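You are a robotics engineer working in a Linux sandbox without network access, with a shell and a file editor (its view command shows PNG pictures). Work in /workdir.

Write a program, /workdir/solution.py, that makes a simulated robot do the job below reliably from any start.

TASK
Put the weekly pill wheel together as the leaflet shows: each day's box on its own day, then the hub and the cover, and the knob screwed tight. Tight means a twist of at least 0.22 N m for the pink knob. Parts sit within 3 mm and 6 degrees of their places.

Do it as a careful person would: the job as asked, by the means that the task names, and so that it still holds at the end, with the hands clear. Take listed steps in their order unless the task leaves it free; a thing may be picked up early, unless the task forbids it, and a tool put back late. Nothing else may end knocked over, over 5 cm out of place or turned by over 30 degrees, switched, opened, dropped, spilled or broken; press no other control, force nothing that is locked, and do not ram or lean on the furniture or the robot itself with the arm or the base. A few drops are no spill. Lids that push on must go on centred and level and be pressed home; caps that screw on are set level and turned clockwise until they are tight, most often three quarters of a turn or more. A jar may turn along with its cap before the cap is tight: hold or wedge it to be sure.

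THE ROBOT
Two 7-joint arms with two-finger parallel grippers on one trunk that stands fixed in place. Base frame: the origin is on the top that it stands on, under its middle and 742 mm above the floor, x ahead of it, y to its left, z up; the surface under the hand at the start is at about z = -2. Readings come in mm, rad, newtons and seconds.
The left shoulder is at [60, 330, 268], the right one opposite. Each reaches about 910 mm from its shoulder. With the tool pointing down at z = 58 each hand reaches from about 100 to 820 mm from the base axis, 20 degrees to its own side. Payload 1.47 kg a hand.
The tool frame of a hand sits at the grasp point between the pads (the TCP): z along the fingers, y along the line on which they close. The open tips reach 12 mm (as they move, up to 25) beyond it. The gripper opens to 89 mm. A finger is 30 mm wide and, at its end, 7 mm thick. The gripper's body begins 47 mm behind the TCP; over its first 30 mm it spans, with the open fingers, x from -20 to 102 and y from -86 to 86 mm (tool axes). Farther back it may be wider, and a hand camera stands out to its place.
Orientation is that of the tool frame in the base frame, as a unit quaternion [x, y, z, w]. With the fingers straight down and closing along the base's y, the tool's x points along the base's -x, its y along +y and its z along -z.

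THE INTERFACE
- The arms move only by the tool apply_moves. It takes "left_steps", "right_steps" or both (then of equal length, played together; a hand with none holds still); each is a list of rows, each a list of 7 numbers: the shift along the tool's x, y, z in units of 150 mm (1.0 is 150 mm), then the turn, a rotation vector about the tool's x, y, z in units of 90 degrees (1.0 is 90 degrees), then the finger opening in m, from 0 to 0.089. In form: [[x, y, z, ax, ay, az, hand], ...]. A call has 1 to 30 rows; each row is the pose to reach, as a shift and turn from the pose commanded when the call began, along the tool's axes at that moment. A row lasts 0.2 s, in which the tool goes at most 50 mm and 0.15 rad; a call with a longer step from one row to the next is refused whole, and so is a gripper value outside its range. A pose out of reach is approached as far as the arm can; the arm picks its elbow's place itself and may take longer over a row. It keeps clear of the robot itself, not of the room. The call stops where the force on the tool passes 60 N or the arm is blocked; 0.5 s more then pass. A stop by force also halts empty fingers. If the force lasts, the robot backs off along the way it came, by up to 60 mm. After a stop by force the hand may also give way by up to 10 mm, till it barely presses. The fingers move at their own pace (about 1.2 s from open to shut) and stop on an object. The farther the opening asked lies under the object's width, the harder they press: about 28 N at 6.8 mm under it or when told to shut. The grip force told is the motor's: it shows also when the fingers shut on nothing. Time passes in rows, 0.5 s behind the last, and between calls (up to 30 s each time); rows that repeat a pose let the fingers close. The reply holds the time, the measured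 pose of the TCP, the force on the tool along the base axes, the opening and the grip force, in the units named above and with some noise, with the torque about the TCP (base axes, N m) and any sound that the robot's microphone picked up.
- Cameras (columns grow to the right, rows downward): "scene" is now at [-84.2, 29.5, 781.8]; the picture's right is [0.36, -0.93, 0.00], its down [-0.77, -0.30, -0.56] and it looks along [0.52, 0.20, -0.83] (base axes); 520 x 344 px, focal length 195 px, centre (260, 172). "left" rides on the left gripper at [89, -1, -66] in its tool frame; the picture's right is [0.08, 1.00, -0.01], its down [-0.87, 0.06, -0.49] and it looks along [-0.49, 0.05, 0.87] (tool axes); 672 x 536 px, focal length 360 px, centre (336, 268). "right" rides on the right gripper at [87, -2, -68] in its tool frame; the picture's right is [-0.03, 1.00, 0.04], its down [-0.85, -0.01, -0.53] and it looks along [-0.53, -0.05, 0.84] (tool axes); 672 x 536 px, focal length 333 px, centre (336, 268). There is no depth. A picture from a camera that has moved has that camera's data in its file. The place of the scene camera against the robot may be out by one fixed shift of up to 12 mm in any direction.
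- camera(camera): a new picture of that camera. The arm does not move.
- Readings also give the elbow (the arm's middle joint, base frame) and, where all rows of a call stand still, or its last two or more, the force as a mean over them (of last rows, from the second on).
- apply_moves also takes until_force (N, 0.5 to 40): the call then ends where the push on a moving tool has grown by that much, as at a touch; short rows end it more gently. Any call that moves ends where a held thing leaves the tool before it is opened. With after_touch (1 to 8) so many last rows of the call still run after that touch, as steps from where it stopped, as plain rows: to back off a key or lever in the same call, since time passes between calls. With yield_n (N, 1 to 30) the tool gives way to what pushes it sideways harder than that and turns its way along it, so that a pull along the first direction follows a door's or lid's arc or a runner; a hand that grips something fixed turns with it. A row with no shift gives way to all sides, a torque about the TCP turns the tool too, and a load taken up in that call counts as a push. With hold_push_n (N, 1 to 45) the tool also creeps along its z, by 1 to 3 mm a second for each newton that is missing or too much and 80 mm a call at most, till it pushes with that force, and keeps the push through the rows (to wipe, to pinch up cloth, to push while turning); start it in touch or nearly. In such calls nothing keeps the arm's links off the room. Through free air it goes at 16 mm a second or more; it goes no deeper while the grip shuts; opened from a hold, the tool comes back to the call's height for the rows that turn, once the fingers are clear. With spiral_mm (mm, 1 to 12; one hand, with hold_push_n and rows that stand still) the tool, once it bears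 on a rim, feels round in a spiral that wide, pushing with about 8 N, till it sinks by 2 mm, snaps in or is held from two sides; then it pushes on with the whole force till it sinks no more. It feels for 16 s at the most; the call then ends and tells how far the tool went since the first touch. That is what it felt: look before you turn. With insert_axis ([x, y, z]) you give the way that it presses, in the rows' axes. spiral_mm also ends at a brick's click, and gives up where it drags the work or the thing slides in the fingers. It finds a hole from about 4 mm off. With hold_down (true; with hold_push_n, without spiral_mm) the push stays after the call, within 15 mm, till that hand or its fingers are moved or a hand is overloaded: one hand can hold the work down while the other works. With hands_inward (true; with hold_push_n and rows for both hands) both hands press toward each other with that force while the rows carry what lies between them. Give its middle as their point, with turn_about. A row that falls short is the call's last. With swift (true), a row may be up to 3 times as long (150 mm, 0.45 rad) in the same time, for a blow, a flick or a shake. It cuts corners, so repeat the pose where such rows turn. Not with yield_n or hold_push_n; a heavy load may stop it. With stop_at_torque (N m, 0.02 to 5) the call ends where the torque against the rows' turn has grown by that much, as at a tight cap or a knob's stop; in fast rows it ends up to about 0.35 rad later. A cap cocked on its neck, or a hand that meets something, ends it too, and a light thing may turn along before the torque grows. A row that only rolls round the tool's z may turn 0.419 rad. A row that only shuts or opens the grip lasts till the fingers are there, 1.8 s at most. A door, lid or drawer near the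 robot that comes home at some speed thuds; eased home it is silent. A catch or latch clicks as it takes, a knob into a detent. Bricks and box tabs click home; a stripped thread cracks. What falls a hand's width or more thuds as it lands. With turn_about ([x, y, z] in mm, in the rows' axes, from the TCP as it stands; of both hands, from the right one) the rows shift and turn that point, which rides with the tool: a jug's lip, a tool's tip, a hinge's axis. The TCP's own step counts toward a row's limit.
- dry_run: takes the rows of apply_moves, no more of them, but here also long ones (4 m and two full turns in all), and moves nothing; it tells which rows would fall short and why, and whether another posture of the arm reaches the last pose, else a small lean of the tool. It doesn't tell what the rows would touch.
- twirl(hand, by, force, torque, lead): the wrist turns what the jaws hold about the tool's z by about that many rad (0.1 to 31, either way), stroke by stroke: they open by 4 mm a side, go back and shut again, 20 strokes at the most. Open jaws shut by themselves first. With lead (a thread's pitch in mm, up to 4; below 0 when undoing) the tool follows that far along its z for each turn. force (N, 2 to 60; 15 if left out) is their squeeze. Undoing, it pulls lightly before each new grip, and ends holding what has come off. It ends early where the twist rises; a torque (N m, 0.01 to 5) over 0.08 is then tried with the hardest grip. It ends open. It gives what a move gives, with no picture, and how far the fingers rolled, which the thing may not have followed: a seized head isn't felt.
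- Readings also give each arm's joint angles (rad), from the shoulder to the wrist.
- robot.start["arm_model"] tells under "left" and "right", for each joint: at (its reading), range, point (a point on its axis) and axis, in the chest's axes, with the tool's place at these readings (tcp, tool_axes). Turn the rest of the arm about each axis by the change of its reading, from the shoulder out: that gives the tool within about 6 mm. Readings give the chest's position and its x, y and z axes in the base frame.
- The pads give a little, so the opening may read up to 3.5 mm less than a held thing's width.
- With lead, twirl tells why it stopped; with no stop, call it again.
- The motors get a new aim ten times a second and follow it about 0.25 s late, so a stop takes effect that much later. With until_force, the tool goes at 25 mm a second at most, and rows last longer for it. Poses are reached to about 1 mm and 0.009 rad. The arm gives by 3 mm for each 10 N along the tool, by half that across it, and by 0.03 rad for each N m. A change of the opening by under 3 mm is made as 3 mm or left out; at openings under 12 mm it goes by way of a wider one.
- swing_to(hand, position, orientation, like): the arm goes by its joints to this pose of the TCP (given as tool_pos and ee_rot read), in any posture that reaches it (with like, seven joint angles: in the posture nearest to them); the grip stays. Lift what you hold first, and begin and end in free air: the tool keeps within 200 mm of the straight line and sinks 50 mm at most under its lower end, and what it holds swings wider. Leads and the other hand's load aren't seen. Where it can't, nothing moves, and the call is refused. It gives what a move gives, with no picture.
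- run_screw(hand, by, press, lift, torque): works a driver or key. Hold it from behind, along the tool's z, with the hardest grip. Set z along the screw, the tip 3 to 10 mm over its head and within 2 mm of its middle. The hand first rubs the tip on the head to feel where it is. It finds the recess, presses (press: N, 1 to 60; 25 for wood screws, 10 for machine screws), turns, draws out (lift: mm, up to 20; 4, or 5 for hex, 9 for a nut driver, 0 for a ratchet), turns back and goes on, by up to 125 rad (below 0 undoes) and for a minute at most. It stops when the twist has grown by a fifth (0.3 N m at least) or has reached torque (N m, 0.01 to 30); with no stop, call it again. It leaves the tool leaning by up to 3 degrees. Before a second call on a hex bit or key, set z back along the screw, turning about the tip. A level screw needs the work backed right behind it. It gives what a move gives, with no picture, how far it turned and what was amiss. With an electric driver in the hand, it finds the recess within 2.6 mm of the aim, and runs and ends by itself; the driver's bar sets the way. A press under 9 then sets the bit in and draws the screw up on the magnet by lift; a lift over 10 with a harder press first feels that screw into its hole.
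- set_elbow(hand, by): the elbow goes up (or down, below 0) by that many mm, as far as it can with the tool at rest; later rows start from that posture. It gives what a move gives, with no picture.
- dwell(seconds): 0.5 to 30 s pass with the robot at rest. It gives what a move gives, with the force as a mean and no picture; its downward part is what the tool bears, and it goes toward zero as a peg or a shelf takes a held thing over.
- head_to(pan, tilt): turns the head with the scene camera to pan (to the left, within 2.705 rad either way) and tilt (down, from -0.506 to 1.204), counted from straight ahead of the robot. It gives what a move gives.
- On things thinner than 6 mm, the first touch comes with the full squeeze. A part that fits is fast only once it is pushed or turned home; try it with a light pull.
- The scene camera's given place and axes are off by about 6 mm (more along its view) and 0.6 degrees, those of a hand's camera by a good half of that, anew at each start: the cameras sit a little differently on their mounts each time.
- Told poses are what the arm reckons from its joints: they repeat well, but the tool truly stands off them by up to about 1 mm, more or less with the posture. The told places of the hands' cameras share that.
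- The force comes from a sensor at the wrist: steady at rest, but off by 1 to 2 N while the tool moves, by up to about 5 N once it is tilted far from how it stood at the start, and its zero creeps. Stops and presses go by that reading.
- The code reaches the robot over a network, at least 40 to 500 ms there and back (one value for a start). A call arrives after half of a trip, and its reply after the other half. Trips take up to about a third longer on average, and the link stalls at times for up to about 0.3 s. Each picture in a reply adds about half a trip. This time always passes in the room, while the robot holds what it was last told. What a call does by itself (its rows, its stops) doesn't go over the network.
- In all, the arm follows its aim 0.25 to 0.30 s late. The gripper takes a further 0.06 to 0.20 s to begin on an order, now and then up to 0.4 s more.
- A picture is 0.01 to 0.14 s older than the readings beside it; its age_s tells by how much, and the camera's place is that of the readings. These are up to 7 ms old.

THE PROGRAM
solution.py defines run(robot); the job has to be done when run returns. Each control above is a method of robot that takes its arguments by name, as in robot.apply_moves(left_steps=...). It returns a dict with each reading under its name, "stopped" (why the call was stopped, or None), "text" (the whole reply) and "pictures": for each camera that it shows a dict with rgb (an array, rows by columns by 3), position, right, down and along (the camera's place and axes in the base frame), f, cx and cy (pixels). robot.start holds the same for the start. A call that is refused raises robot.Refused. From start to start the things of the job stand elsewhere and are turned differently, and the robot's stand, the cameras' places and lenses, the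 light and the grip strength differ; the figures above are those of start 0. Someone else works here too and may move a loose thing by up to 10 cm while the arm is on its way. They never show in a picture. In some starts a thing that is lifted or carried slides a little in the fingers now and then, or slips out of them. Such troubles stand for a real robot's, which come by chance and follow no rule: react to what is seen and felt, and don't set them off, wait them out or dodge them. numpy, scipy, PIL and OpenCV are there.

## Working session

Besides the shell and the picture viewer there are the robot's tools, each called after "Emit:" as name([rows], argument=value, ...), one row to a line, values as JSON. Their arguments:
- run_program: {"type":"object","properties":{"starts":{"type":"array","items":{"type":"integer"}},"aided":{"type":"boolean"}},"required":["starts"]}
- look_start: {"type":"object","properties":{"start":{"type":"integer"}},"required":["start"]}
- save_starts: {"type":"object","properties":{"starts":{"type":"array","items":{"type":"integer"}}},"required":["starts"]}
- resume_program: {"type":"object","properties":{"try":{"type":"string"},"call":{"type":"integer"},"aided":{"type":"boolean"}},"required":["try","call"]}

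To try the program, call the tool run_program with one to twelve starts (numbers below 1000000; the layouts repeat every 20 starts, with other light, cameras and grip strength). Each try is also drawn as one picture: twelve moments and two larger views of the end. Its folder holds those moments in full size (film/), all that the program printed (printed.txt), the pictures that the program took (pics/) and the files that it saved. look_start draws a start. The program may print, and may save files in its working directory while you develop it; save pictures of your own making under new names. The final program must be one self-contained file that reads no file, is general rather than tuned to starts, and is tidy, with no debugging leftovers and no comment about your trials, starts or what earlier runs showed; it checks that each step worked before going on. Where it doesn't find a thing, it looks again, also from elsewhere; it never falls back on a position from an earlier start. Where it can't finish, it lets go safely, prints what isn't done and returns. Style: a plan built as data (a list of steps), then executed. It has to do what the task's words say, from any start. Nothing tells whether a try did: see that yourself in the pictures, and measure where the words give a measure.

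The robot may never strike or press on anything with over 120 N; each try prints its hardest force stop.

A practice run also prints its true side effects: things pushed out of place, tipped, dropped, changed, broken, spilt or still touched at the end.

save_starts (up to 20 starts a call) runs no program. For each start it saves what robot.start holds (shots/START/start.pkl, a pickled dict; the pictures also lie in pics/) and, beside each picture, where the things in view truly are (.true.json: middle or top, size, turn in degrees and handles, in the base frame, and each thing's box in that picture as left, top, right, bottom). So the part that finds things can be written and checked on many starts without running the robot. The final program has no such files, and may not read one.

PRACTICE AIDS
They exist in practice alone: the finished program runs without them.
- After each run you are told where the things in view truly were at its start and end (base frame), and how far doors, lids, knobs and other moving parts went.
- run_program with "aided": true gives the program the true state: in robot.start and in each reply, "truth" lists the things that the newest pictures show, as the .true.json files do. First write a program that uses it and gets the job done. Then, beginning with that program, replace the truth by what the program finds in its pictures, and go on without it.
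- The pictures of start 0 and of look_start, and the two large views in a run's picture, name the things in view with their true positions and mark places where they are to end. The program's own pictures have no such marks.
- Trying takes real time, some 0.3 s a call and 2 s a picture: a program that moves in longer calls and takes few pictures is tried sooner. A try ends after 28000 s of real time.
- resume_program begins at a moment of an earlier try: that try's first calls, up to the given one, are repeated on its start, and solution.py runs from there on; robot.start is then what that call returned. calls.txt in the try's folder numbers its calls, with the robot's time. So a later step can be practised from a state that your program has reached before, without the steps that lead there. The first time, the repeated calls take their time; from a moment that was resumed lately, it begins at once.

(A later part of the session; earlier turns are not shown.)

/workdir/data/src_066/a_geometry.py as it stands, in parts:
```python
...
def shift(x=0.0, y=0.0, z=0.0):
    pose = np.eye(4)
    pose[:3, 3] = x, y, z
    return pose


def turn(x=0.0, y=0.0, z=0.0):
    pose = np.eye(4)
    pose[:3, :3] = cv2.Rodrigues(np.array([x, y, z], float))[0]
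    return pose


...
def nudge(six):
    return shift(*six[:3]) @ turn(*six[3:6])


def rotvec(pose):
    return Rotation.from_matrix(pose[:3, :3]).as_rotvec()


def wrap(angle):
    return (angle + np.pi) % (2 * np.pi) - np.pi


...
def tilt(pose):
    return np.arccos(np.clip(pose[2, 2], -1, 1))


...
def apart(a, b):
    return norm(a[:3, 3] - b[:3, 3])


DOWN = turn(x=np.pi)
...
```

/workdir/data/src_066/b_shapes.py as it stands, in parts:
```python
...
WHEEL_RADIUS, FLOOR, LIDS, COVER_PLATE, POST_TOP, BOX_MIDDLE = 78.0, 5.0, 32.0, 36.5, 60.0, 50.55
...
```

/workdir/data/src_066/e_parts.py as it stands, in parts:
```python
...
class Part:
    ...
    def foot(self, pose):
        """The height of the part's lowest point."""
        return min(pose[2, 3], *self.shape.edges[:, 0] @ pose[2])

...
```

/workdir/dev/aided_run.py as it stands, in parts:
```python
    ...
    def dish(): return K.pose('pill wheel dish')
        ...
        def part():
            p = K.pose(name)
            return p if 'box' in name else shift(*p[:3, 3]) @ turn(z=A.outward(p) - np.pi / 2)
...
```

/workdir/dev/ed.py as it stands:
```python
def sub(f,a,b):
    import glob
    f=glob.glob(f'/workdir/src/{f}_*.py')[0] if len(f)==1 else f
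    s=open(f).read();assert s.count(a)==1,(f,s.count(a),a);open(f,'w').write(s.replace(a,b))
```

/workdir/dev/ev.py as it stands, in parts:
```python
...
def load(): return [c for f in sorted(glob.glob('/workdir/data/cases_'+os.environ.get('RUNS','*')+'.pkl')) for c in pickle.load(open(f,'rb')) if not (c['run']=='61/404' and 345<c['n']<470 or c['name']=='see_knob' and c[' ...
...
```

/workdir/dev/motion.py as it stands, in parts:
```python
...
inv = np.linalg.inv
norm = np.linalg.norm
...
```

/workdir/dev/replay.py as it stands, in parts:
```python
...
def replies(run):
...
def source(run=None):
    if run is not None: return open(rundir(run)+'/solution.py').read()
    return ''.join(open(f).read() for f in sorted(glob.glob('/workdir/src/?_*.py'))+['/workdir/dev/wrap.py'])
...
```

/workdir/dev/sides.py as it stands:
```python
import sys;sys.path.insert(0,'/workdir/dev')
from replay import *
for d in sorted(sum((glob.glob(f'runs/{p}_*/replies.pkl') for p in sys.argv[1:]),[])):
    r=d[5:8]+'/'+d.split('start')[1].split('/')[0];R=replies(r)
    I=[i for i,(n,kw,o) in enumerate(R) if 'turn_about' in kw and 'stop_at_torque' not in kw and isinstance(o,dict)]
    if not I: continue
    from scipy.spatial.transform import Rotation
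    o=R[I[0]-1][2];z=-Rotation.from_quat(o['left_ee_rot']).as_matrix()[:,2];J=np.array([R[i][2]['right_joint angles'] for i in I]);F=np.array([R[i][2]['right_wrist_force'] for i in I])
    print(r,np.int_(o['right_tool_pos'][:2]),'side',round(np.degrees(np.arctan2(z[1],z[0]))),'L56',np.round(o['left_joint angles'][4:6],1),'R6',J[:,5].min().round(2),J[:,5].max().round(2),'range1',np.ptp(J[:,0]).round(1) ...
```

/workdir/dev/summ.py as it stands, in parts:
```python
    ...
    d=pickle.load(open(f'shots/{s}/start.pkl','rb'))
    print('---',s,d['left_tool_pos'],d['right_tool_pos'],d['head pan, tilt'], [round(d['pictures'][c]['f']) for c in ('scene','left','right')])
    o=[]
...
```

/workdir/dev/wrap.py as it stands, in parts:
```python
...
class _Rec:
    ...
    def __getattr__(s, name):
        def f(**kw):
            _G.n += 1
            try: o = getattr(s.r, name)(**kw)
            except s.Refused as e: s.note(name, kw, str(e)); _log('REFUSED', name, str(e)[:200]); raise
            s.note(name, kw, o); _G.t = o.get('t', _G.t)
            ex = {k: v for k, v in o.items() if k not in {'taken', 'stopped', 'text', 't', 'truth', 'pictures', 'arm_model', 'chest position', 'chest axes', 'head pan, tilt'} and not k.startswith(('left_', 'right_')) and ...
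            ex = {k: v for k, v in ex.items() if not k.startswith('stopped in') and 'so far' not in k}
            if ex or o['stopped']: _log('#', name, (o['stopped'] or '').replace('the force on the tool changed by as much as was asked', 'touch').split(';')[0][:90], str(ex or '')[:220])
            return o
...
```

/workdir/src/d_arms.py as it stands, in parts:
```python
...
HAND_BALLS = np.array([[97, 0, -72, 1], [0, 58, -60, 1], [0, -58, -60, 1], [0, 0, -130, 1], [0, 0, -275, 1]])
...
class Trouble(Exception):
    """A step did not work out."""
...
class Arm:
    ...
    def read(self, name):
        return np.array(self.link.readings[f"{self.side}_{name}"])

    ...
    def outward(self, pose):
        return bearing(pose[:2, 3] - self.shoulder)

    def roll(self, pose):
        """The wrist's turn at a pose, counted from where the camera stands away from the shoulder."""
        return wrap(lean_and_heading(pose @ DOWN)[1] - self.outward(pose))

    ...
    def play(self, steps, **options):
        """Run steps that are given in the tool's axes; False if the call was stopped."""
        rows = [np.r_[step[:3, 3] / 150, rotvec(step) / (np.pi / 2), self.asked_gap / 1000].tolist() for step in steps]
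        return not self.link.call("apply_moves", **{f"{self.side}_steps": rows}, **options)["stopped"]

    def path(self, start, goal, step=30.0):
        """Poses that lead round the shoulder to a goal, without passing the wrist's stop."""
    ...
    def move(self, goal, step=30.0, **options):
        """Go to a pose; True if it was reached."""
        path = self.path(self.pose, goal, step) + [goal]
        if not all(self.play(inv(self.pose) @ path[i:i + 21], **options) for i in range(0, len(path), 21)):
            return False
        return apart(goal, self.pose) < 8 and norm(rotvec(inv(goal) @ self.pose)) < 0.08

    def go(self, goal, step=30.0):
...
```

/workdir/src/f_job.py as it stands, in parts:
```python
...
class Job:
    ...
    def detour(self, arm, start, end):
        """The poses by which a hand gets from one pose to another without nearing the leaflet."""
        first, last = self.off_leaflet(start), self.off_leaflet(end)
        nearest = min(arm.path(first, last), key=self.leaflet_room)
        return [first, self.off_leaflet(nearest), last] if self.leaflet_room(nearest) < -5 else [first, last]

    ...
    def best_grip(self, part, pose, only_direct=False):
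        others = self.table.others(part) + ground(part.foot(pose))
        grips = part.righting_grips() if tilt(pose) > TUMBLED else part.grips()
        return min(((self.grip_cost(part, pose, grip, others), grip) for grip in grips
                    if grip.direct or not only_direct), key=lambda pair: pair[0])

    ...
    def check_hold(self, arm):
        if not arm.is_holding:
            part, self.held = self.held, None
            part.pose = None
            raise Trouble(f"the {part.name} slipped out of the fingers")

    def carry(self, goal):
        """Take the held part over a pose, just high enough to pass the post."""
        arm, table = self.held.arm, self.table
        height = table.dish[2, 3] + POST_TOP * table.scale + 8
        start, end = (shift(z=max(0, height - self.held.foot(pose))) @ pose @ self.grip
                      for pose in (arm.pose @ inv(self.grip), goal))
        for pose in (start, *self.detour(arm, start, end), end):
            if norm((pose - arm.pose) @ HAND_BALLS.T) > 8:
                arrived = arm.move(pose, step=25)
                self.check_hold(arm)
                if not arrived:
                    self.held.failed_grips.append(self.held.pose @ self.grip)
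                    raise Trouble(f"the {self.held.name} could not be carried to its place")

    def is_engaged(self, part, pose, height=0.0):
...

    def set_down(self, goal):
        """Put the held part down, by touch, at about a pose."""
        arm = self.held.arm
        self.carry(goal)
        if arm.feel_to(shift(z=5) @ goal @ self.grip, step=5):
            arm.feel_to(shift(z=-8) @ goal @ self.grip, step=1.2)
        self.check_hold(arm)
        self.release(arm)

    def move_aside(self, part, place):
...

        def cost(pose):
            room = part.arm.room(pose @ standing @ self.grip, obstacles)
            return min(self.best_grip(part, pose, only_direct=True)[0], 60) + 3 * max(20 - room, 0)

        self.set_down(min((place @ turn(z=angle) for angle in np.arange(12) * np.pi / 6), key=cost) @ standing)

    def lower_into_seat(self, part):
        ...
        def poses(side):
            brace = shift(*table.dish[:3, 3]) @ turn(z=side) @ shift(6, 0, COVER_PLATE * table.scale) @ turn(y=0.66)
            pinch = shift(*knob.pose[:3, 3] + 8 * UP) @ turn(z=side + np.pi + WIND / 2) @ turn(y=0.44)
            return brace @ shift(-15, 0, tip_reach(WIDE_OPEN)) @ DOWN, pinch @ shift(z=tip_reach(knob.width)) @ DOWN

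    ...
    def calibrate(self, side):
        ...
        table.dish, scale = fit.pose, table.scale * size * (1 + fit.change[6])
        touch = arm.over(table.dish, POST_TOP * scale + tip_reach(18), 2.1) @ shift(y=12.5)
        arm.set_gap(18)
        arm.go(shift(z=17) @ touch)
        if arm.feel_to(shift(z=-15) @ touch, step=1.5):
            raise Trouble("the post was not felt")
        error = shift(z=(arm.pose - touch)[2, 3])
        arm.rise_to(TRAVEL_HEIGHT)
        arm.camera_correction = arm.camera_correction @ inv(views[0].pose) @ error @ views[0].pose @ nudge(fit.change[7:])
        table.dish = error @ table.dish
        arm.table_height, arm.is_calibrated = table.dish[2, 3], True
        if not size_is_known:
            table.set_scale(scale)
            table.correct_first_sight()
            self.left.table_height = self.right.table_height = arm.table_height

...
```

```bash
cd /workdir && cat dev/replay.py | head -60; cat dev/inject.py; cat src/e_parts.py
```

```text
"""usage (import): R=replay(run, upto=None, keep=(calls...), own=True) -> namespace; own=True uses the run's own solution.py"""
import sys,glob,pickle,json,os,io,numpy as np,cv2
class Stop(BaseException): pass
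class Refused(Exception): pass
def rundir(run): r,_,s=str(run).partition('/');return glob.glob(f'/workdir/runs/{int(r):03d}_start{s or "*"}')[0]
def replies(run):
    d=rundir(run);f=open(d+'/replies.pkl','rb');out=[]
    while True:
        try: out.append(pickle.load(f))
        except EOFError: break
    pics=[p for p in sorted(glob.glob(d+'/pics/*.png'),key=lambda p:int(os.path.basename(p).split('_')[0])) if not os.path.basename(p).startswith('000')]
    k=0
    for i,(n,kw,o) in enumerate(out):
        if isinstance(o,dict):
            for c,p in o['pictures'].items():
                if i==0: p['file']=f'{d}/pics/000_{c}.png'
                elif k<len(pics): p['file']=pics[k];k+=1
    return out
def withrgb(o):
    if not isinstance(o,dict): return o
    return {**o,'pictures':{c:{**p,'rgb':cv2.imread(p['file'])[...,::-1].copy()} for c,p in o['pictures'].items()}}
class Robot:
    replay=True;Refused=Refused
    def __init__(s,run,upto):
        s.all=replies(run);s.i=0;s.upto=upto or len(s.all)-1;s.start=withrgb(s.all[0][2])
    def __getattr__(s,name):
        def f(**kw):
            s.i+=1
            if s.i>s.upto: raise Stop
            n,k,o=s.all[s.i]
            if n!=name: print('DIVERGED at',s.i,n,name);raise Stop
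            if isinstance(o,str): raise Refused(o)
            return withrgb(o)
        return f
def source(run=None):
    if run is not None: return open(rundir(run)+'/solution.py').read()
    return ''.join(open(f).read() for f in sorted(glob.glob('/workdir/src/?_*.py'))+['/workdir/dev/wrap.py'])
def replay(run,upto=None,keep=(),own=True,out=None):
    ns={};exec(compile(source(run if own else None),'solution.py','exec'),ns)
    G=ns['_G'];G.out=out or io.StringIO();G.views=set(keep)
    init=ns['Job'].__init__
    def i2(s,r): init(s,r);ns['job']=s
    ns['Job'].__init__=i2
    try: ns['run'](Robot(run,upto))
    except Stop: pass
    return ns
def draw(fit,view=None,size=600,pad=25,full=False):
    v=view or fit.views[0];h=fit.shape.at(fit.placed(v,fit.change));c=v.unhidden(h.edges,h.solids+fit.hiders.solids)
    if c.sum()<2: return cv2.resize(np.uint8(v.image[...,::-1]),(size,size))
    px,n=v.trace(h.edges[c,0],h.edges[c,1]);m,cl=v.nearest_edges(px,n,1.5)
    lo,hi=(np.zeros(2),v.size*1.) if full else (px.min(0)-pad,px.max(0)+pad);w=(hi-lo).max();lo=(lo+hi-w)/2;k=size/w
    im=cv2.warpAffine(np.ascontiguousarray(v.image[...,::-1]).astype(np.uint8),np.array([[k,0,-lo[0]*k],[0,k,-lo[1]*k]]),(size,size),flags=cv2.INTER_CUBIC)
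    for p,a,b in zip((px-lo)*k,m,cl): cv2.circle(im,tuple(int(round(x*8)) for x in p),12,(0,0,255) if b<.3 or abs(a)>1 else (255,255,0) if abs(a)<.5 else (255,0,0),-1,cv2.LINE_AA,3)
    cv2.putText(im,f'{getattr(fit,"n","")} {fit.score:.2f}',(5,18),0,.6,(255,0,255),2)
    return im
def sheet(ims,cols=3,out='/tmp/a.png'):
    ims=ims+[ims[0]*0]*(-len(ims)%cols);cv2.imwrite(out,np.vstack([np.hstack(ims[i:i+cols]) for i in range(0,len(ims),cols)]))
if __name__=='__main__':
    # replay.py run call[:i,j] ... : draws the best fit of each shape at these calls
    run=sys.argv[1];calls=[int(a) for a in sys.argv[2:]]
def _inject(chance=1.0, only=None):
    carry, play, done, state = Job.carry, Arm.play, set(), {}
    def c2(s, goal):
        state.setdefault('rng', np.random.default_rng(int(s.table.scale * 1e6)))
        p = s.held
        if p.name not in done and (only is None or any(k in p.name for k in only)):
            done.add(p.name)
            if state['rng'].random() < chance:
                state['left'] = state['rng'].uniform(0.1, 1) * (60 + norm((goal - p.pose)[:2, 3])); state['name'] = p.name
        try: return carry(s, goal)
        finally: state.pop('left', None)
    def p2(s, steps, **o):
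        if 'left' in state:
            d = np.cumsum(norm(np.diff(np.r_[[np.zeros(3)], [x[:3, 3] for x in steps]], axis=0), axis=1))
            if d[-1] >= state['left']:
                k = int(np.argmax(d >= state.pop('left'))); steps = (list(steps) + [steps[-1]] * 3)[:k + 3]
                rows = [np.r_[x[:3, 3] / 150, rotvec(x) / (np.pi / 2), (s.asked_gap if i < k - 1 else s.gap + 3) / 1000].tolist() for i, x in enumerate(steps)]
                s.link.call('apply_moves', **{s.side + '_steps': rows}); play(s, [np.eye(4)])
                x = _G.T[_tn(state['name'])]; _log('# DROPPED', state['name'], x['centre'], x['tilt'], 'from dish', round(norm(np.subtract(x['centre'], _G.T[_tn('dish')]['centre'])[:2])))
                return False
            state['left'] -= d[-1]
        return play(s, steps, **o)
    Job.carry, Arm.play = c2, p2
# ---------------------------------------------------------------------------------- the parts

BOX_ORDER = ("green", "yellow", "orange", "red", "purple", "blue", "teal")
SQUEEZE, TUMBLED = 9.0, 0.5

# tool: the tool's pose in the part's frame; direct: the part can be put in its seat with this grip.
Grip = namedtuple("Grip", "tool width depth direct")


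class Part:
    """A round part that goes on the post.

    depth is how far the fingers reach down its sides, mouth how high over its seat it meets the post or
    its pocket, and below the height engaged it is surely on or in them.
    pose is where it was last seen lying, in_dish where it sits in the dish once it is seated.
    """
    swing = 0.0

    def __init__(self, name, colour, scale, shape, marks, seat,
                 radius, height, width, depth, mouth, engaged, most_lean=0):
        self.name, self.colour, self.scale, self.most_lean = name, colour, scale, most_lean
        self.shape, self.marks = shape.at(grow(scale)), marks.at(grow(scale))
        self.seat, self.middle = grow(scale) @ seat @ grow(1 / scale), shift(z=height * scale / 2)
        self.radius, self.height, self.width = radius * scale, height * scale, width * scale
        self.depth, self.mouth, self.engaged = depth * scale, mouth * scale, engaged * scale
        self.pose = self.first_pose = self.in_dish = self.arm = None
        self.failed_grips = []

    def pinches(self):
        """Where the fingers can close on the part: a frame with y between the pads, the width, and if it seats so."""
        return [(turn(z=angle), self.width, True) for angle in np.arange(6) * np.pi / 6]

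    def grips(self):
        for (frame, width, direct), flip, lean in product(self.pinches(), (0, np.pi), np.arange(-4, 5) * 0.11):
            tips = shift(z=self.height - self.depth) @ frame @ turn(z=flip) @ turn(y=lean)
            direct = direct and bool(abs(lean) <= self.most_lean)
            yield Grip(tips @ shift(z=tip_reach(width)) @ DOWN, width, self.depth, direct)

    def righting_grips(self):
        """Grips from all round that reach just past the middle. A flat part can be tipped over by its faces, too."""
        across = [(turn(*rotvec(frame)), width) for frame, width, direct in self.pinches() if direct]
        if self.height < self.width:
            across.append((turn(x=np.pi / 2), self.height))
        for (frame, width), flip, lean in product(across, (0, np.pi), np.arange(-14, 15) * 0.22):
            tips = self.middle @ frame @ turn(z=flip) @ turn(y=lean) @ shift(z=-2)
            yield Grip(tips @ shift(z=tip_reach(width)) @ DOWN, width, self.height / 2 + 2, False)

    def foot(self, pose):
        """The height of the part's lowest point."""
        return min(pose[2, 3], *self.shape.edges[:, 0] @ pose[2])

    def most_upright(self, tool):
        """The part standing on the origin, as nearly upright as a leaning hand gets it with this grip."""
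        pose = max(HAND_LEANS @ turn(*-rotvec(tool)), key=lambda pose: pose[2, 2]) @ inv(self.middle)
        return shift(z=-self.foot(pose)) @ pose

    def misfit(self, in_dish):
        """How far from its seat the part is at a pose in the dish: sideways, upward, and turned."""
        off = inv(self.seat) @ in_dish
        middle = off @ [0, 0, self.height / 2, 1]
        return norm(middle[:2]), middle[2] - self.height / 2, norm(rotvec(off)) if self.swing else tilt(off)


class Box(Part):
    swing = np.pi

    def __init__(self, colour, scale):
        seat = day_turn(colour) @ shift(BOX_MIDDLE, 0, FLOOR)
        super().__init__(f"{colour} box", colour, scale, box_shape(colour), box_marks(colour), seat,
                         radius=35, height=27, width=46, depth=8.5, mouth=10, engaged=4)

    def pinches(self):
        """From inside to outside, away from a lone neighbour; else from a side to the corner across."""
        aside = 0 if self.colour in (BOX_ORDER[0], BOX_ORDER[-1]) else 4.5
        across = [shift(-BOX_MIDDLE * self.scale, 0, -4) @ turn(z=-side * SECTOR / 2)
                  @ shift(47.3 * self.scale, side * 29.1 * self.scale) for side in (1, -1)]
        return [(shift(y=aside) @ turn(z=np.pi / 2), self.width, True)] + [
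            (frame, 54.4 * self.scale, False) for frame in across]


def finger_room(tool, gap, others):
    """How far the finger tips keep from other things."""
    corners = product((-15, -7, 0, 7, 15), (-gap / 2 - 7.5, -gap / 2, gap / 2, gap / 2 + 7.5), [tip_reach(gap)], [1])
    return others.distance(np.array(list(corners)) @ tool.T).min()


def levelled(pose):
    return shift(*pose[:3, 3]) @ turn(z=lean_and_heading(pose)[1])


class Table:
    """What is known about the things on the table, and how pictures bring it up to date."""
    LYING = (5, 5, 5, 0.1, 0.1, 0.1)

    def __init__(self):
        self.leaflet, self.leaflet_pose = Shape(), np.eye(4)
        self.dish = self.first_dish = None
        self.set_scale(1.0)

    def set_scale(self, scale):
        self.scale, self.dish_shape = scale, dish_shape().at(grow(scale))
        self.boxes = [Box(colour, scale) for colour in BOX_ORDER]
        self.hub = Part("hub", "gray", scale, hub_shape(), hub_marks(), shift(z=FLOOR),
                        radius=13, height=28, width=26, depth=11, mouth=55, engaged=30, most_lean=0.25)
        self.cover = Part("cover", None, scale, cover_shape(), Shape(), shift(z=27),
                          radius=WHEEL_RADIUS, height=22, width=38, depth=9.5, mouth=27, engaged=3, most_lean=0.5)
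        self.knob = Part("knob", "pink", scale, knob_shape(), knob_marks(), shift(z=49),
                         radius=16, height=21, width=32, depth=15, mouth=11, engaged=10.2)
        self.parts = self.boxes + [self.hub, self.cover, self.knob]

    @property
    def obstacles(self):
        return ROBOT_BODY + self.leaflet

    @property
    def is_full(self):
        """Whether the cover is due. Through it the wheel looks pale, and one day much like the next."""
        return all(part.in_dish is not None for part in self.boxes + [self.hub])

    def seated(self, but=None):
        """The seated parts, in the dish's frame."""
        return sum((part.shape.at(part.in_dish) for part in self.parts
                    if part.in_dish is not None and part is not but), Shape())

    def wheel(self, but=None):
        """The dish with its seated parts and the labels that still show, in its own frame."""
        labels = sum((label_shape(box.colour) for box in self.boxes if box.in_dish is None and box is not but), Shape())
        shape = self.dish_shape + labels.at(grow(self.scale)) + self.seated(but)
        return shape.plain if self.is_full else shape

    def loose(self, but=None):
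        return [part for part in self.parts if part.pose is not None and part.in_dish is None and part is not but]

    def others(self, part):
        return sum((other.shape.at(other.pose) for other in self.loose(part)), self.wheel(part).at(self.dish))

    def spot_leaflet(self, view):
        fit = seek(view, leaflet_shape(), shift(500), 260, 0.4, 7, (15, 15, 4, 0, 0, 0.1), count=5)[0]
        if fit.is_good(0.35):
            self.leaflet, self.leaflet_pose = leaflet_shape().at(fit.pose), fit.pose
        return fit.is_good(0.35)

    def accept_dish(self, fit):
        """Note the dish's pose if the fit is good."""
        if not fit.is_good(0.3 if self.is_full else 0.5):
            return False
        self.dish, self.first_dish = fit.pose, fit.pose if self.first_dish is None else self.first_dish
        return True

    def spot_dish(self, view, height, sizes=(1.0,), but=None):
        """Look for the dish all over a picture. Gives its size against the known one, or None."""
        around, reach = (shift(320, 0, height), 260) if self.dish is None else (shift(*self.dish[:2, 3], height), 160)
        wheel, leeway = self.wheel(but), (5, 5, 1, 0, 0, 0.1, np.ptp(sizes) / 4)
        fits = [(seek(view, wheel.at(grow(size)), rough, 9, 0.15, 3, leeway, count=1)[0], size)
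                for rough in likeliest(view, wheel, around, reach, SECTOR / 2 if self.is_full else np.pi, 8, 2)
                for size in sizes]
        for fit, size in sorted(fits, key=lambda pair: -pair[0].score):
            if self.accept_dish(fit):
                return size * (1 + fit.change[6])
        return None

    def correct_first_sight(self):
        """The scene camera's place is out by one shift; the dish, once measured, shows by which."""
        if apart(self.dish, self.first_dish) < 35:
            way = shift(*(self.dish - self.first_dish)[:3, 3])
            self.leaflet, self.first_dish = self.leaflet.at(way), self.dish

    def track_dish(self, view, height, hiders=Shape(), but=None):
        """Find the dish close to where it was; False if it isn't there."""
        hiders = sum((part.shape.at(part.pose) for part in self.loose()), hiders)
        around, swing = shift(z=height - self.dish[2, 3]) @ self.dish, SECTOR / 2 if self.is_full else 0.12
        return self.accept_dish(seek(view, self.wheel(but), around, 9, swing, 3, (3, 3, 0.2, 0, 0, 0.05), hiders, 1)[0])

    def is_mistaken(self, view, part, fit):
        """Whether what was taken for a box is its label in the dish, or another box: only yellow has dark letters."""
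        if part not in self.boxes:
            return False
        letters, lid = (painted(part.colour, places, 27).at(fit.pose @ grow(self.scale) @ shift(-BOX_MIDDLE))
                        for places in (product(range(52, 62), range(-12, 13)), BESIDE_LETTERS))
        letters, lid = (view.look_up(view.image.mean(2), view.pixels(face.samples[:, 0])) for face in (letters, lid))
        if (np.percentile(letters, (10, 90)).mean() < np.median(lid)) != (part.colour == "yellow"):
            return True
        rays = unit(np.array([fit.pose @ shift(z=part.height), self.dish @ part.seat])[:, :, 3] - view.pose[:, 3])
        label = label_shape(part.colour).at(grow(self.scale))
        return (norm(rays[0] - rays[1]) * apart(view.pose, fit.pose) < 15
                and Fit([view], label, self.dish, (1, 1), self.wheel().at(self.dish)).score > fit.score)

    def spot(self, view, part, around, reach, step):
        """Look for a part near a pose, and note where it lies; False if it isn't there."""
        if tilt(around) > TUMBLED:
            fit = max((Fit([view], part.shape + part.marks, shift(x, y) @ around, (3, 3, 3, 0.05, 0.05, 0.05),
                           self.others(part)) for x, y in product((-3, 0, 3), repeat=2)), key=lambda fit: fit.score)
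            part.pose = fit.pose
            return fit.is_good(0.4) and fit.score > 0.25
        on_table = levelled(shift(z=self.dish[2, 3] + 3 - around[2, 3]) @ around)
        fits = [fit for guess in [around] + [on_table] * bool(reach < 50 and apart(around, on_table) > 5)
                for fit in seek(view, part.shape, guess, reach, part.swing, step, self.LYING, self.others(part), 5)]
        for fit in sorted(fits, key=lambda fit: -fit.score):
            if fit.is_good(0.55) and fit.pose[2, 3] > self.dish[2, 3] - 6 and not self.is_mistaken(view, part, fit):
                if tilt(fit.pose) < 0.07:
                    fit = Fit([view], part.shape, levelled(fit.pose), (2, 2, 2, 0, 0, 0.05), self.others(part))
                part.pose = fit.pose
                return True
        return False

    def spot_any_way_up(self, views, part):
        """Look for a part that may have tumbled, in views from several sides; False if it isn't in them."""
        shape, others = (part.shape + part.marks).at(inv(part.middle)), self.others(part) + ground(self.dish[2, 3])

        def merit(pose):
            gaps = others.distance(shape.edges[:, 0] @ pose.T)
            if gaps.min() > 24 or np.mean(gaps < -2.5) > 0.06:
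                return 0
            fits = [Fit([view], shape, pose, (1.5, 1.5, 1.5), others, reaches=(2.5, 1.5)) for view in views]
            return sum(fit.score for fit in fits) / (sum(fit.support > 0 for fit in fits) + 0.3) + 0.02 * pose[2, 2]

        guesses = [self.dish @ part.seat @ part.middle]
        for place in patches(views, part.colour, self.dish[2, 3], 7):
            guesses += seek_any_way_up(views, shape, part.colour, place)
        best = max((Fit(views, shape, guess @ flip, self.LYING, others).pose
                    for guess, flip in product(guesses, (np.eye(4), DOWN))), key=merit)
        if not part.swing:
            best = best @ turn(z=bearing(best[2]))
        part.pose = best @ inv(part.middle) if merit(best) > 0.38 else None
        return part.pose is not None

    def check_seats(self, view, parts):
        """Measure how these parts sit in the dish, and note which are seated; a hidden one stays as it was."""
        taken = {part: part.seat if part.in_dish is None else part.in_dish for part in parts}
        hiders = sum((part.shape.at(pose) for part, pose in taken.items()), self.seated()).at(self.dish)
        if self.cover.in_dish is None and self.cover not in parts:
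            labels = sum((label_shape(box.colour) for box in self.boxes if box not in parts), Shape())
            bare = Fit([view], self.dish_shape + labels.at(grow(self.scale)), self.dish, (1, 1, 0, 0, 0, 0.003), hiders)
            self.dish = bare.pose if bare.is_good(0.5) else self.dish
        for part, in_dish in taken.items():
            shape, pose, others, swing = part.shape.plain, self.dish @ in_dish, self.others(part), min(part.swing, 0.1)
            flat = seek(view, shape, pose, 2, swing / 2, 2, (1, 1, 0.2, 0, 0, swing / 3), others, count=1)[0]
            free = seek(view, shape, pose, 6, swing, 2, self.LYING, others)[0]
            if flat.support == 0 and part.in_dish is not None:
                continue
            fit = free if free.support > flat.support + 0.08 else flat
            aside, above, turned = part.misfit(inv(self.dish) @ fit.pose)
            part.pose, part.in_dish = fit.pose if fit.is_good(0.5) else None, None
            if fit.is_good(0.5) and aside < 2.6 and above < 2.6 and turned < 0.08:
                part.in_dish = inv(self.dish) @ flat.pose

    def clear_place(self, view, part):
        """A bare place, near where the part first lay, on which its arm can come straight down."""
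        x, y = np.mgrid[100:600:2.0, -600:600:2.0]
        points = np.c_[x.ravel(), y.ravel(), np.full(x.size, self.dish[2, 3] + 4), np.ones(x.size)]
        bare = view.look_up((norm(view.grain, axis=2) < 0.7) & (view.colours["blue"] < 0.7), view.pixels(points))
        for radius, pose in [(other.radius, other.pose) for other in self.loose()] + [(WHEEL_RADIUS + 25, self.dish)]:
            bare &= norm(points - pose[:, 3], axis=1) > radius
        room = 2 * cv2.distanceTransform(np.uint8(bare).reshape(x.shape), cv2.DIST_L2, 5).ravel() - part.radius
        reach = norm(points[:, :2] - part.arm.shoulder, axis=1)
        handy = (reach > NEAREST_WRIST + 30) & (reach < 500) & (points[:, 0] > 170)
        handy &= self.obstacles.distance(points) > 100
        away = norm(points - part.first_pose[:, 3], axis=1)
        merit = np.where(handy & (room > 6), np.minimum(room, 20) - 0.04 * away, -999)
        if merit.max() == -999:
            raise Trouble(f"no bare place for the {part.name}")
        return shift(*points[merit.argmax(), :3])
```

```bash
cd /workdir && cat > /tmp/q.py <<'E'
import sys; sys.path.insert(0,'dev')
from replay import *
np.set_printoptions(precision=2,suppress=True,linewidth=200)
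ns={};exec(source(),ns)
R=replies('68/2052')
from scipy.spatial.transform import Rotation as Ro
for i in list(range(124,131))+list(range(144,156))+list(range(177,181))+[207,208,236,237,265,266]:
    n,k,o=R[i]
    if not isinstance(o,dict): print(i,n,o);continue
    M=Ro.from_quat(o['left_ee_rot']).as_matrix()
    t=[x for x in o.get('truth',[]) if 'red' in str(x.get('name',''))]
    print(i,n,np.array(o['left_tool_pos']),'z',M[:,2],'x',M[:,0],'q',np.array(o['left_joint angles']),'el',np.array(o['left_elbow']).round(), [(x['centre'],x.get('tilt')) for x in t])
print(R[0][2]['arm_model']['left'])
E
python /tmp/q.py | cut -c1-1500; grep -v '^$' runs/068_start2052/printed.txt | tail -15 | cut -c1-250; ls runs/068_start2052
```

```text
install red box: the red box slipped out of the fingers
install red box: apply_moves was refused: row 1 steps farther than a row can; nothing moved
install red box: the red box could not be carried to its place
install red box: apply_moves was refused: row 1 steps farther than a row can; nothing moved
install red box: apply_moves was refused: row 1 steps farther than a row can; nothing moved
install red box: apply_moves was refused: row 1 steps farther than a row can; nothing moved
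not done: install red box, install purple box, install blue box, install teal box, install hub, install cover, screw_on, tighten, inspect
calls.txt
film
film.png
held.pkl
log.txt
pics
printed.txt
replies.pkl
solution.pyTraceback (most recent call last):
  File "/tmp/q.py", line 10, in <module>
    M=Ro.from_quat(o['left_ee_rot']).as_matrix()
                   ~^^^^^^^^^^^^^^^
KeyError: 'left_ee_rot'
```

```bash
cd /workdir && sed -i "s/    M=Ro/    if 'left_ee_rot' not in o: print(i,n,[(x['centre'],x.get('tilt')) for x in o.get('truth',[]) if 'red' in str(x.get('name',''))]);continue\n    M=Ro/" /tmp/q.py && python /tmp/q.py | cut -c1-1200
```

```text
124 camera [([406.0, 261.0, 25.0], 90)]
125 swing_to [429.7 229.9 329.6] z [-0.  0. -1.] x [ 1. -0. -0.] q [ 0.26 -0.33  0.    2.08  0.    1.39  0.26] el [ 18. 341. 562.] [([406.0, 261.0, 25.0], 90)]
126 camera [([406.0, 261.0, 25.0], 90)]
127 swing_to [406.4 261.4 134.6] z [-0.04  0.   -1.  ] x [ 0.94  0.34 -0.04] q [ 0.18 -0.22  0.01  2.56  0.01  0.85  0.53] el [ 47. 332. 565.] [([406.0, 261.0, 25.0], 90)]
128 apply_moves [406.8 261.8  92.9] z [-0.03  0.01 -1.  ] x [ 0.94  0.34 -0.03] q [ 0.18 -0.13  0.01  2.61  0.    0.69  0.54] el [ 75. 327. 565.] [([394.0, 310.0, 25.0], 90)]
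129 camera [([394.0, 310.0, 25.0], 90)]
130 apply_moves [407.3 261.3 135. ] z [-0.03  0.01 -1.  ] x [ 0.94  0.34 -0.03] q [ 0.18 -0.23  0.01  2.56  0.01  0.84  0.54] el [ 46. 332. 565.] [([394.0, 310.0, 25.0], 90)]
144 apply_moves [393.8 310.8  92.5] z [-0.04  0.01 -1.  ] x [ 0.96  0.28 -0.03] q [ 0.06 -0.19  0.    2.67 -0.01  0.69  0.35] el [ 57. 330. 566.] [([394.0, 310.0, 25.0], 90)]
145 apply_moves [399.2 312.   87.6] z [-0.04 -0.   -1.  ] x [ 0.97  0.26 -0.04] q [ 0.06 -0.16 -0.01  2.66  0.    0.67  0.31] el [ 66. 330. 566.] [([394.0, 310.0, 25.0], 90)]
146 apply_moves [398.5 311.8  51.9] z [-0.03 -0.   -1.  ] x [ 0.97  0.26 -0.03] q [ 0.06 -0.05 -0.01  2.69  0.01  0.53  0.31] el [ 97. 328. 563.] [([394.0, 310.0, 25.0], 90)]
147 apply_moves [398.6 311.8  52. ] z [-0.03 -0.   -1.  ] x [ 0.97  0.26 -0.03] q [ 0.06 -0.05 -0.01  2.69  0.01  0.53  0.31] el [ 97. 328. 563.] [([394.0, 311.0, 25.0], 90)]
148 apply_moves [398.3 312.  109.7] z [-0.03 -0.   -1.  ] x [ 0.97  0.26 -0.03] q [ 0.06 -0.23 -0.01  2.65  0.    0.74  0.31] el [ 46. 331. 565.] [([394.0, 311.0, 82.0], 90)]
149 apply_moves [346.2 364.3 104.2] z [ 0.32  0.55 -0.77] x [-0.69  0.69  0.21] q [-0.38 -0.65  0.71  3.06 -0.58  0.47  3.05] el [-62. 244. 526.] [([358.0, 376.0, 82.0], 53)]
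150 apply_moves row 1 steps farther than a row can; nothing moved
151 apply_moves [346.1 363.9 108.3] z [ 0.31  0.55 -0.77] x [-0.7   0.69  0.21] q [-0.36 -0.65  0.7   3.05 -0.56  0.5   3.04] el [-65. 247. 525.] [([358.0, 376.0, 86.0], 53)]
152 apply_moves [399.1 312.4 109.5] z [-0.03 -0.01 -1.  ] x [ 0.97  0.26 -0.03] q [ 0.25 -0.22 -0.21  2.64 -0.05  0.75  0.35] el [ 48. 344. 565.] [([394.0, 311.0, 82.0], 90)]
153 apply_moves [398.4 312.2  57. ] z [-0.03 -0.01 -1.  ] x [ 0.97  0.26 -0.03] q [ 0.26 -0.07 -0.21  2.69 -0.01  0.56  0.32] el [ 92. 333. 564.] [([393.0, 311.0, 30.0], 90)]
154 apply_moves [399.  312.2  52. ] z [-0.02 -0.01 -1.  ] x [ 0.96  0.27 -0.02] q [ 0.26 -0.06 -0.21  2.69 -0.01  0.53  0.32] el [ 97. 332. 563.] [([394.0, 311.0, 25.0], 90)]
155 apply_moves [398.9 312.2  52. ] z [-0.02 -0.01 -1.  ] x [ 0.96  0.27 -0.02] q [ 0.26 -0.06 -0.21  2.69 -0.01  0.53  0.32] el [ 97. 332. 563.] [([394.0, 311.0, 25.0], 90)]
177 apply_moves [398.3 312.8  53.3] z [-0.09 -0.03 -1.  ] x [ 0.96  0.26 -0.09] q [ 0.07 -0.02 -0.03  2.63  0.05  0.62  0.26] el [105. 328. 562.] [([394.0, 311.0, 25.0], 89)]
178 apply_moves [398.2 312.9 109.7] z [-0.09 -0.03 -1.  ] x [ 0.96  0.26 -0.09] q [ 0.07 -0.18 -0.03  2.59  0.03  0.82  0.27] el [ 59. 332. 566.] [([394.0, 311.0, 81.0], 89)]
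179 apply_moves [347.9 364.8 105. ] z [ 0.31  0.55 -0.78] x [-0.69  0.69  0.21] q [-0.42 -0.65  0.76  3.05 -0.51  0.47  2.99] el [-61. 237. 524.] [([358.0, 379.0, 82.0], 53)]
180 apply_moves [348.  364.7 105. ] z [ 0.31  0.55 -0.78] x [-0.69  0.69  0.21] q [-0.42 -0.65  0.76  3.05 -0.51  0.47  2.99] el [-60. 237. 524.] [([358.0, 379.0, 82.0], 53)]
207 apply_moves [393.1 311.4 109.5] z [ 0.13  0.03 -0.99] x [0.96 0.25 0.14] q [ 0.33 -0.36 -0.29  2.8  -0.26  0.57  0.53] el [ 13. 362. 560.] [([394.0, 312.0, 81.0], 90)]
208 apply_moves [347.6 364.  105.6] z [ 0.33  0.54 -0.77] x [-0.68  0.71  0.21] q [-0.37 -0.65  0.7   3.06 -0.61  0.47  3.05] el [-63. 246. 526.] [([359.0, 377.0, 83.0], 53)]
236 apply_moves [393.8 312.4 109.6] z [ 0.13  0.03 -0.99] x [0.96 0.25 0.13] q [ 0.33 -0.35 -0.29  2.79 -0.25  0.57  0.51] el [ 14. 362. 560.] [([395.0, 312.0, 82.0], 90)]
237 apply_moves [347.4 364.6 105.6] z [ 0.33  0.54 -0.77] x [-0.67  0.71  0.22] q [-0.38 -0.65  0.7   3.06 -0.6   0.47  3.03] el [-63. 246. 526.] [([358.0, 378.0, 84.0], 53)]
265 apply_moves [394.4 312.4 109.3] z [ 0.13  0.03 -0.99] x [0.96 0.24 0.13] q [ 0.33 -0.35 -0.28  2.79 -0.25  0.57  0.5 ] el [ 15. 361. 561.] [([395.0, 312.0, 80.0], 90)]
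266 apply_moves [346.6 366.1 105.7] z [ 0.33  0.54 -0.77] x [-0.67  0.71  0.21] q [-0.38 -0.66  0.7   3.06 -0.58  0.46  3.01] el [-64. 244. 524.] [([359.0, 379.0, 82.0], 53)]
{'at': [0.91316, -0.33441, -0.46705, 2.17259, -0.15516, 1.27357, -2.62655], 'range': [[-3.05433, 3.05433], [-2.02458, 2.05949], [-3.05433, 3.05433], [-0.05236, 3.15905], [-3.05433, 3.05433], [-1.65806, 3.10669], [-3.05433, 3.05433]], 'point': [[60.0, 330.0, 0.0], [60.0, 330.0, 0.0], [1.2, 406.1, 276.8], [47.0, 385.5, 292.2], [357.5, 223.8, 265.0], [357.5, 223.8, 265.0], [423.6, 186.4, 168.0]], 'axis': [[0.0, 0.0, -1.0], [0.7914, 0.6113, 0.0], [0.2007, -0.2598, -0.9446], [0.4467, 0.8824, -0.1478], [-0.8323, 0.4704, 0.2931], [0.4921, 0.8706, 0.0], [0.0002, -0.0001, 1.0]], 'slides': [False, False, False, False, False, False, False], 'tcp': [423.6, 186.4, 18.2], 'tool_axes': [[-1.0, -0.0005, 0.0002], [-0.0005, 1.0, 0.0001], [-0.0002, 0.0001, -1.0]]}
```

```bash
cd /workdir && cat > /tmp/q2.py <<'E'
import sys; sys.path.insert(0,'dev')
from replay import *
np.set_printoptions(precision=2,suppress=True,linewidth=200)
ns={};exec(source(),ns);globals().update({k:v for k,v in ns.items() if not k.startswith('__') and k not in('replies',)})
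rows=[]
for d in sorted(glob.glob('runs/0[3-6]*/replies.pkl')):
    f=open(d,'rb')
    while True:
        try: n,k,o=pickle.load(f)
        except Exception: break
        if not isinstance(o,dict) or 'left_ee_rot' not in o: continue
        for side in('left','right'):
            if n=='apply_moves' and side+'_steps' in k or n=='swing_to' and k['hand']==side:
                class L: readings=o
                a=Arm(L,side);p=a.pose;t=tilt(p@DOWN)
                if t>0.3:
                    r=[a.roll(p)+wrap(a.outward(p)-a.outward(p@shift(z=-b))) for b in(0,150,275)]
                    q=a.read('joint angles');w=(p@shift(z=-275))[:3,3]
                    rows.append([t,*(a.sign*np.array(r)),*q,norm(w[:2]-a.shoulder),w[2],'out of reach' in o['text'] if 'text' in o else 0])
A=np.array(rows);A=np.unique(A.round(1),axis=0);print(len(A))
np.save('/tmp/A.npy',A)
for j in(1,2,3):
    e=A[:,10]-A[:,j];print(j,np.percentile(abs(e),[50,90,97,100]))
print(A[(abs(A[:,10])>2.7)][:60])
E
python /tmp/q2.py
```

```text
3353
1 [0.9 1.6 5.6 6.1]
2 [0.7 1.4 5.6 6.1]
3 [0.6 1.1 5.6 6.1]
[[  0.4  -3.1  -3.1  -3.1   1.4   0.1  -0.5   2.6   0.4  -0.    2.9 347.5 325.2   0. ]
 [  0.4  -3.1  -3.1  -3.1   1.4   0.1  -0.5   2.6   0.4  -0.    2.9 347.5 325.4   0. ]
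 [  0.4  -3.1  -3.1  -3.1   1.4   0.1  -0.5   2.6   0.5  -0.    2.8 346.  324.1   0. ]
 [  0.4  -3.1  -3.1  -3.1   1.4   0.1  -0.5   2.6   0.5  -0.    2.8 346.  324.4   0. ]
 [  0.4  -3.1  -3.1  -3.1   1.4   0.2  -0.5   2.6   0.6  -0.    2.8 346.8 324.3   0. ]
 [  0.4  -3.1  -3.1  -3.1   1.4   0.2  -0.5   2.6   0.6  -0.    2.8 347.  324.4   0. ]
 [  0.4  -3.1  -3.1  -3.1   2.1   0.1  -0.8   2.7   0.6  -0.1   2.8 311.8 323.7   0. ]
 [  0.4  -3.1  -3.1  -3.1   2.1   0.1  -0.8   2.7   0.6  -0.1   2.8 312.1 323.6   0. ]
 [  0.4  -3.1  -3.1  -3.1   2.3   0.1  -1.    2.7   0.6  -0.    2.8 310.3 324.    0. ]
 [  0.4  -3.1  -3.1  -3.    1.7   0.2  -0.5   2.5   0.6  -0.    2.8 360.1 319.5   0. ]
 [  0.4  -3.1  -3.1  -3.    1.7   0.2  -0.5   2.5   0.6  -0.    2.8 361.6 320.2   0. ]
 [  0.4  -3.1  -3.   -3.    1.5   0.2  -0.5   2.5   0.6  -0.    2.8 359.6 321.8   0. ]
 [  0.4  -3.1  -3.   -3.    1.5   0.2  -0.5   2.5   0.6  -0.    2.8 359.9 321.9   0. ]
 [  0.4  -3.1  -3.   -3.    1.5   0.2  -0.5   2.6   0.5  -0.    2.8 360.7 322.3   0. ]
 [  0.4  -3.1  -3.   -3.    1.5   0.2  -0.5   2.6   0.5  -0.    2.8 360.7 322.4   0. ]
 [  0.4  -3.1  -3.   -3.    1.6   0.2  -0.4   2.5   0.6  -0.    2.8 360.5 318.6   0. ]
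 [  0.4  -3.1  -3.   -3.    1.7   0.2  -0.5   2.5   0.6  -0.    2.8 360.4 319.2   0. ]
 [  0.4  -3.1  -3.   -3.    1.7   0.2  -0.5   2.5   0.6  -0.    2.8 360.5 319.7   0. ]
 [  0.4  -3.1  -3.   -3.    1.7   0.2  -0.5   2.5   0.6  -0.    2.8 361.9 320.3   0. ]
 [  0.4  -3.1  -3.   -3.    1.7   0.2  -0.5   2.5   0.6  -0.    2.8 363.2 320.8   0. ]
 [  0.4  -3.1  -3.   -3.    1.7   0.2  -0.5   2.6   0.5  -0.1   2.8 340.1 315.9   0. ]
 [  0.4  -3.1  -3.   -3.    1.7   0.2  -0.5   2.6   0.5  -0.1   2.8 340.2 315.9   0. ]
 [  0.4  -3.1  -3.   -3.    1.7   0.2  -0.5   2.6   0.5  -0.    2.8 360.9 319.9   0. ]
 [  0.4  -3.1  -3.   -3.    1.7   0.2  -0.4   2.5   0.5  -0.    2.8 361.9 320.1   0. ]
 [  0.4  -3.1  -3.   -3.    1.7   0.2  -0.4   2.5   0.6  -0.    2.8 360.4 318.5   0. ]
 [  0.4  -3.1  -3.   -3.    1.7   0.2  -0.4   2.6   0.5  -0.    2.8 360.8 319.9   0. ]
 [  0.4  -3.1  -3.   -3.    1.7   0.2  -0.4   2.6   0.5  -0.    2.8 360.8 320.1   0. ]
 [  0.4  -3.1  -3.   -3.    2.    0.1  -0.8   2.7   0.3  -0.1   3.  326.8 326.1   0. ]
 [  0.4  -3.1  -3.   -3.    2.    0.1  -0.8   2.7   0.3  -0.1   3.  326.8 326.2   0. ]
 [  0.4  -3.1  -3.   -3.    2.    0.1  -0.8   2.7   0.3  -0.    3.  328.6 326.6   0. ]
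 [  0.4  -3.1  -3.   -3.    2.    0.1  -0.8   2.7   0.3  -0.    3.  328.9 326.9   0. ]
 [  0.4  -3.1  -3.   -3.    2.    0.1  -0.8   2.7   0.3  -0.    3.  330.  326.5   0. ]
 [  0.4  -3.1  -3.   -3.    2.    0.1  -0.8   2.7   0.3  -0.    3.  330.4 326.6   0. ]
 [  0.4  -3.1  -3.   -3.    2.    0.1  -0.8   2.7   0.3  -0.    3.  330.4 326.8   0. ]
 [  0.4  -3.1  -3.   -3.    2.    0.1  -0.8   2.7   0.3  -0.    3.  330.8 327.    0. ]
 [  0.4  -3.   -3.   -3.    1.6   0.2  -0.5   2.5   0.6  -0.    2.8 359.1 321.8   0. ]
 [  0.4  -3.   -3.   -3.    1.7   0.2  -0.5   2.6   0.5  -0.1   2.8 341.4 315.7   0. ]
 [  0.4  -3.   -3.   -3.    1.7   0.2  -0.5   2.6   0.5  -0.1   2.8 341.4 315.8   0. ]
 [  0.4  -3.   -3.   -3.    1.7   0.2  -0.5   2.6   0.6  -0.1   2.8 340.1 315.2   0. ]
 [  0.4  -3.   -3.   -3.    1.7   0.2  -0.5   2.6   0.6  -0.1   2.8 340.4 316.2   0. ]
 [  0.4  -3.   -3.   -3.    1.7   0.2  -0.5   2.6   0.6  -0.1   2.8 340.7 315.7   0. ]
 [  0.4  -3.   -3.   -3.    1.7   0.2  -0.5   2.6   0.6  -0.1   2.8 340.7 315.9   0. ]
 [  0.4  -3.   -3.   -3.    1.7   0.2  -0.5   2.6   0.7  -0.1   2.8 340.7 315.4   0. ]
 [  0.4  -3.   -3.   -3.    1.7   0.2  -0.5   2.6   0.7  -0.1   2.8 340.9 314.9   0. ]
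 [  0.4  -3.   -3.   -3.    1.7   0.2  -0.4   2.6   0.6  -0.1   2.8 339.7 315.2   0. ]
 [  0.4  -3.   -3.   -3.    1.7   0.2  -0.4   2.6   0.6  -0.1   2.8 340.3 314.8   0. ]
 [  0.4  -3.   -3.   -3.    1.7   0.2  -0.4   2.6   0.6  -0.1   2.8 340.4 314.8   0. ]
 [  0.4  -3.   -3.   -3.    1.7   0.2  -0.4   2.6   0.6  -0.1   2.8 340.4 315.4   0. ]
 [  0.4  -3.   -3.   -3.    1.9   0.1  -0.8   2.7   0.3  -0.    3.  331.3 326.6   0. ]
 [  0.4  -3.   -3.   -3.    2.    0.1  -0.8   2.7   0.3  -0.    3.  330.6 326.2   0. ]
 [  0.4  -3.   -3.   -3.    2.    0.1  -0.8   2.7   0.3  -0.    3.1 330.6 326.6   0. ]
 [  0.4  -3.   -3.   -3.    2.    0.1  -0.8   2.7   0.3  -0.    3.1 331.2 326.7   0. ]
 [  0.4  -3.   -3.   -3.    2.    0.1  -0.8   2.7   0.4  -0.    3.  327.8 326.1   0. ]
 [  0.4  -3.   -3.   -2.9   1.7   0.3  -0.5   2.4   0.6   0.    2.8 398.4 315.4   0. ]
 [  0.4  -3.   -3.   -2.9   1.7   0.3  -0.5   2.4   0.6   0.    2.8 398.4 315.5   0. ]
 [  0.4  -3.   -3.   -2.9   1.7   0.3  -0.5   2.4   0.6   0.    2.8 398.7 315.3   0. ]
 [  0.4  -3.   -3.   -2.9   1.7   0.3  -0.5   2.4   0.6   0.    2.8 398.7 315.5   0. ]
 [  0.4  -3.   -3.   -2.9   1.7   0.3  -0.5   2.4   0.6   0.    2.9 398.9 315.8   0. ]
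 [  0.4  -3.   -3.   -2.9   1.7   0.3  -0.5   2.4   0.6   0.    2.9 399.2 315.9   0. ]
 [  0.4  -3.   -3.   -2.9   1.7   0.3  -0.5   2.4   0.6   0.    2.9 400.3 316.    0. ]]
```

```bash
cd /workdir && cp -r src data/src_068 && cat dev/ed.py && cat > /tmp/e.py <<'E'
exec(open('dev/ed.py').read())
sub('d','''        path = self.path(self.pose, goal, step) + [goal]
        if not all(self.play(inv(self.pose) @ path[i:i + 21], **options) for i in range(0, len(path), 21)):
            return False
        return apart(goal, self.pose) < 8 and norm(rotvec(inv(goal) @ self.pose)) < 0.08
''','''        leg = (self.path(self.pose, goal, step) + [goal])[:21]
        free = self.play(inv(self.pose) @ leg, **options)
        arrived = free and apart(leg[-1], self.pose) < 8 and norm(rotvec(inv(leg[-1]) @ self.pose)) < 0.08
        return arrived and (leg[-1] is goal or self.move(goal, step, **options))
''')
sub('f','''    def carry(self, goal):
        """Take the held part over a pose, just high enough to pass the post."""
        arm, table = self.held.arm, self.table
        height = table.dish[2, 3] + POST_TOP * table.scale + 8
        start, end = (shift(z=max(0, height - self.held.foot(pose))) @ pose @ self.grip
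                      for pose in (arm.pose @ inv(self.grip), goal))
        for pose in (start, *self.detour(arm, start, end), end):
            if norm((pose - arm.pose) @ HAND_BALLS.T) > 8:
                arrived = arm.move(pose, step=25)
                self.check_hold(arm)
                if not arrived:
                    self.held.failed_grips.append(self.held.pose @ self.grip)
                    raise Trouble(f"the {self.held.name} could not be carried to its place")
''','''    def carry(self, *goals):
        """Take the held part, just high enough to pass the post, over the first of these poses that the arm gets to."""
        arm, table = self.held.arm, self.table
        height = table.dish[2, 3] + POST_TOP * table.scale + 8
        for goal in goals:
            start, end = (shift(z=max(0, height - self.held.foot(pose))) @ pose @ self.grip
                          for pose in (arm.pose @ inv(self.grip), goal))
            way = (start, *self.detour(arm, start, end), end)
            arrived = all(arm.move(pose, step=25) and arm.is_holding
                          for pose in way if norm((pose - arm.pose) @ HAND_BALLS.T) > 8)
            self.check_hold(arm)
            if arrived:
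                return goal
        self.held.failed_grips.append(self.held.pose @ self.grip)
        raise Trouble(f"the {self.held.name} could not be carried to its place")
''')
sub('f','''    def set_down(self, goal):
        """Put the held part down, by touch, at about a pose."""
        arm = self.held.arm
        self.carry(goal)
''','''    def set_down(self, *goals):
        """Put the held part down, by touch, at about one of these poses."""
        arm, goal = self.held.arm, self.carry(*goals)
''')
sub('f','''        def cost(pose):
            room = part.arm.room(pose @ standing @ self.grip, obstacles)
            return min(self.best_grip(part, pose, only_direct=True)[0], 60) + 3 * max(20 - room, 0)

        self.set_down(min((place @ turn(z=angle) for angle in np.arange(12) * np.pi / 6), key=cost) @ standing)
''','''        def room(pose):
            return part.arm.room(pose @ standing @ self.grip, obstacles)

        def cost(pose):
            return min(self.best_grip(part, pose, only_direct=True)[0], 60) + 3 * max(20 - room(pose), 0)

        best, *rest = sorted((place @ turn(z=angle) for angle in np.arange(12) * np.pi / 6), key=cost)
        self.set_down(best @ standing, *(pose @ standing for pose in rest if room(pose) > 10))
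''')
sub('f','''        arm.camera_correction = arm.camera_correction @ inv(views[0].pose) @ error @ views[0].pose @ nudge(fit.change[7:])
''','''        in_camera = inv(views[0].pose) @ error @ views[0].pose
        arm.camera_correction = arm.camera_correction @ in_camera @ nudge(fit.change[7:])
''')
E
python /tmp/e.py; grep -n "LIDS" src/* dev/*.py | cut -c1-200; grep -n "carry\|set_down" dev/wrap.py | cut -c1-220
sed -i 's/def c2(s, goal):/def c2(s, goal, *more):/; s/try: return carry(s, goal)/try: return carry(s, goal, *more)/' dev/inject.py; python dev/sides.py 068
```

```text
def sub(f,a,b):
    import glob
    f=glob.glob(f'/workdir/src/{f}_*.py')[0] if len(f)==1 else f
    s=open(f).read();assert s.count(a)==1,(f,s.count(a),a);open(f,'w').write(s.replace(a,b))
src/b_shapes.py:87:WHEEL_RADIUS, FLOOR, LIDS, COVER_PLATE, POST_TOP, BOX_MIDDLE = 78.0, 5.0, 32.0, 36.5, 60.0, 50.55
52:for _n in 'survey install screw_on tighten inspect recover find find_dish move_aside set_down brace'.split(): _hook(Job, _n)
068/2027 [405  69] side 96 L56 [1.5 0.6] R6 0.18 0.56 range1 0.2 F 4.0 16
068/2035 [346  49] side 91 L56 [1.6 0.6] R6 0.11 0.48 range1 0.2 F 3.0 12
068/2059 [233 -31] side 81 L56 [1.8 0.5] R6 -0.09 0.26 range1 0.2 F 10.0 28
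```

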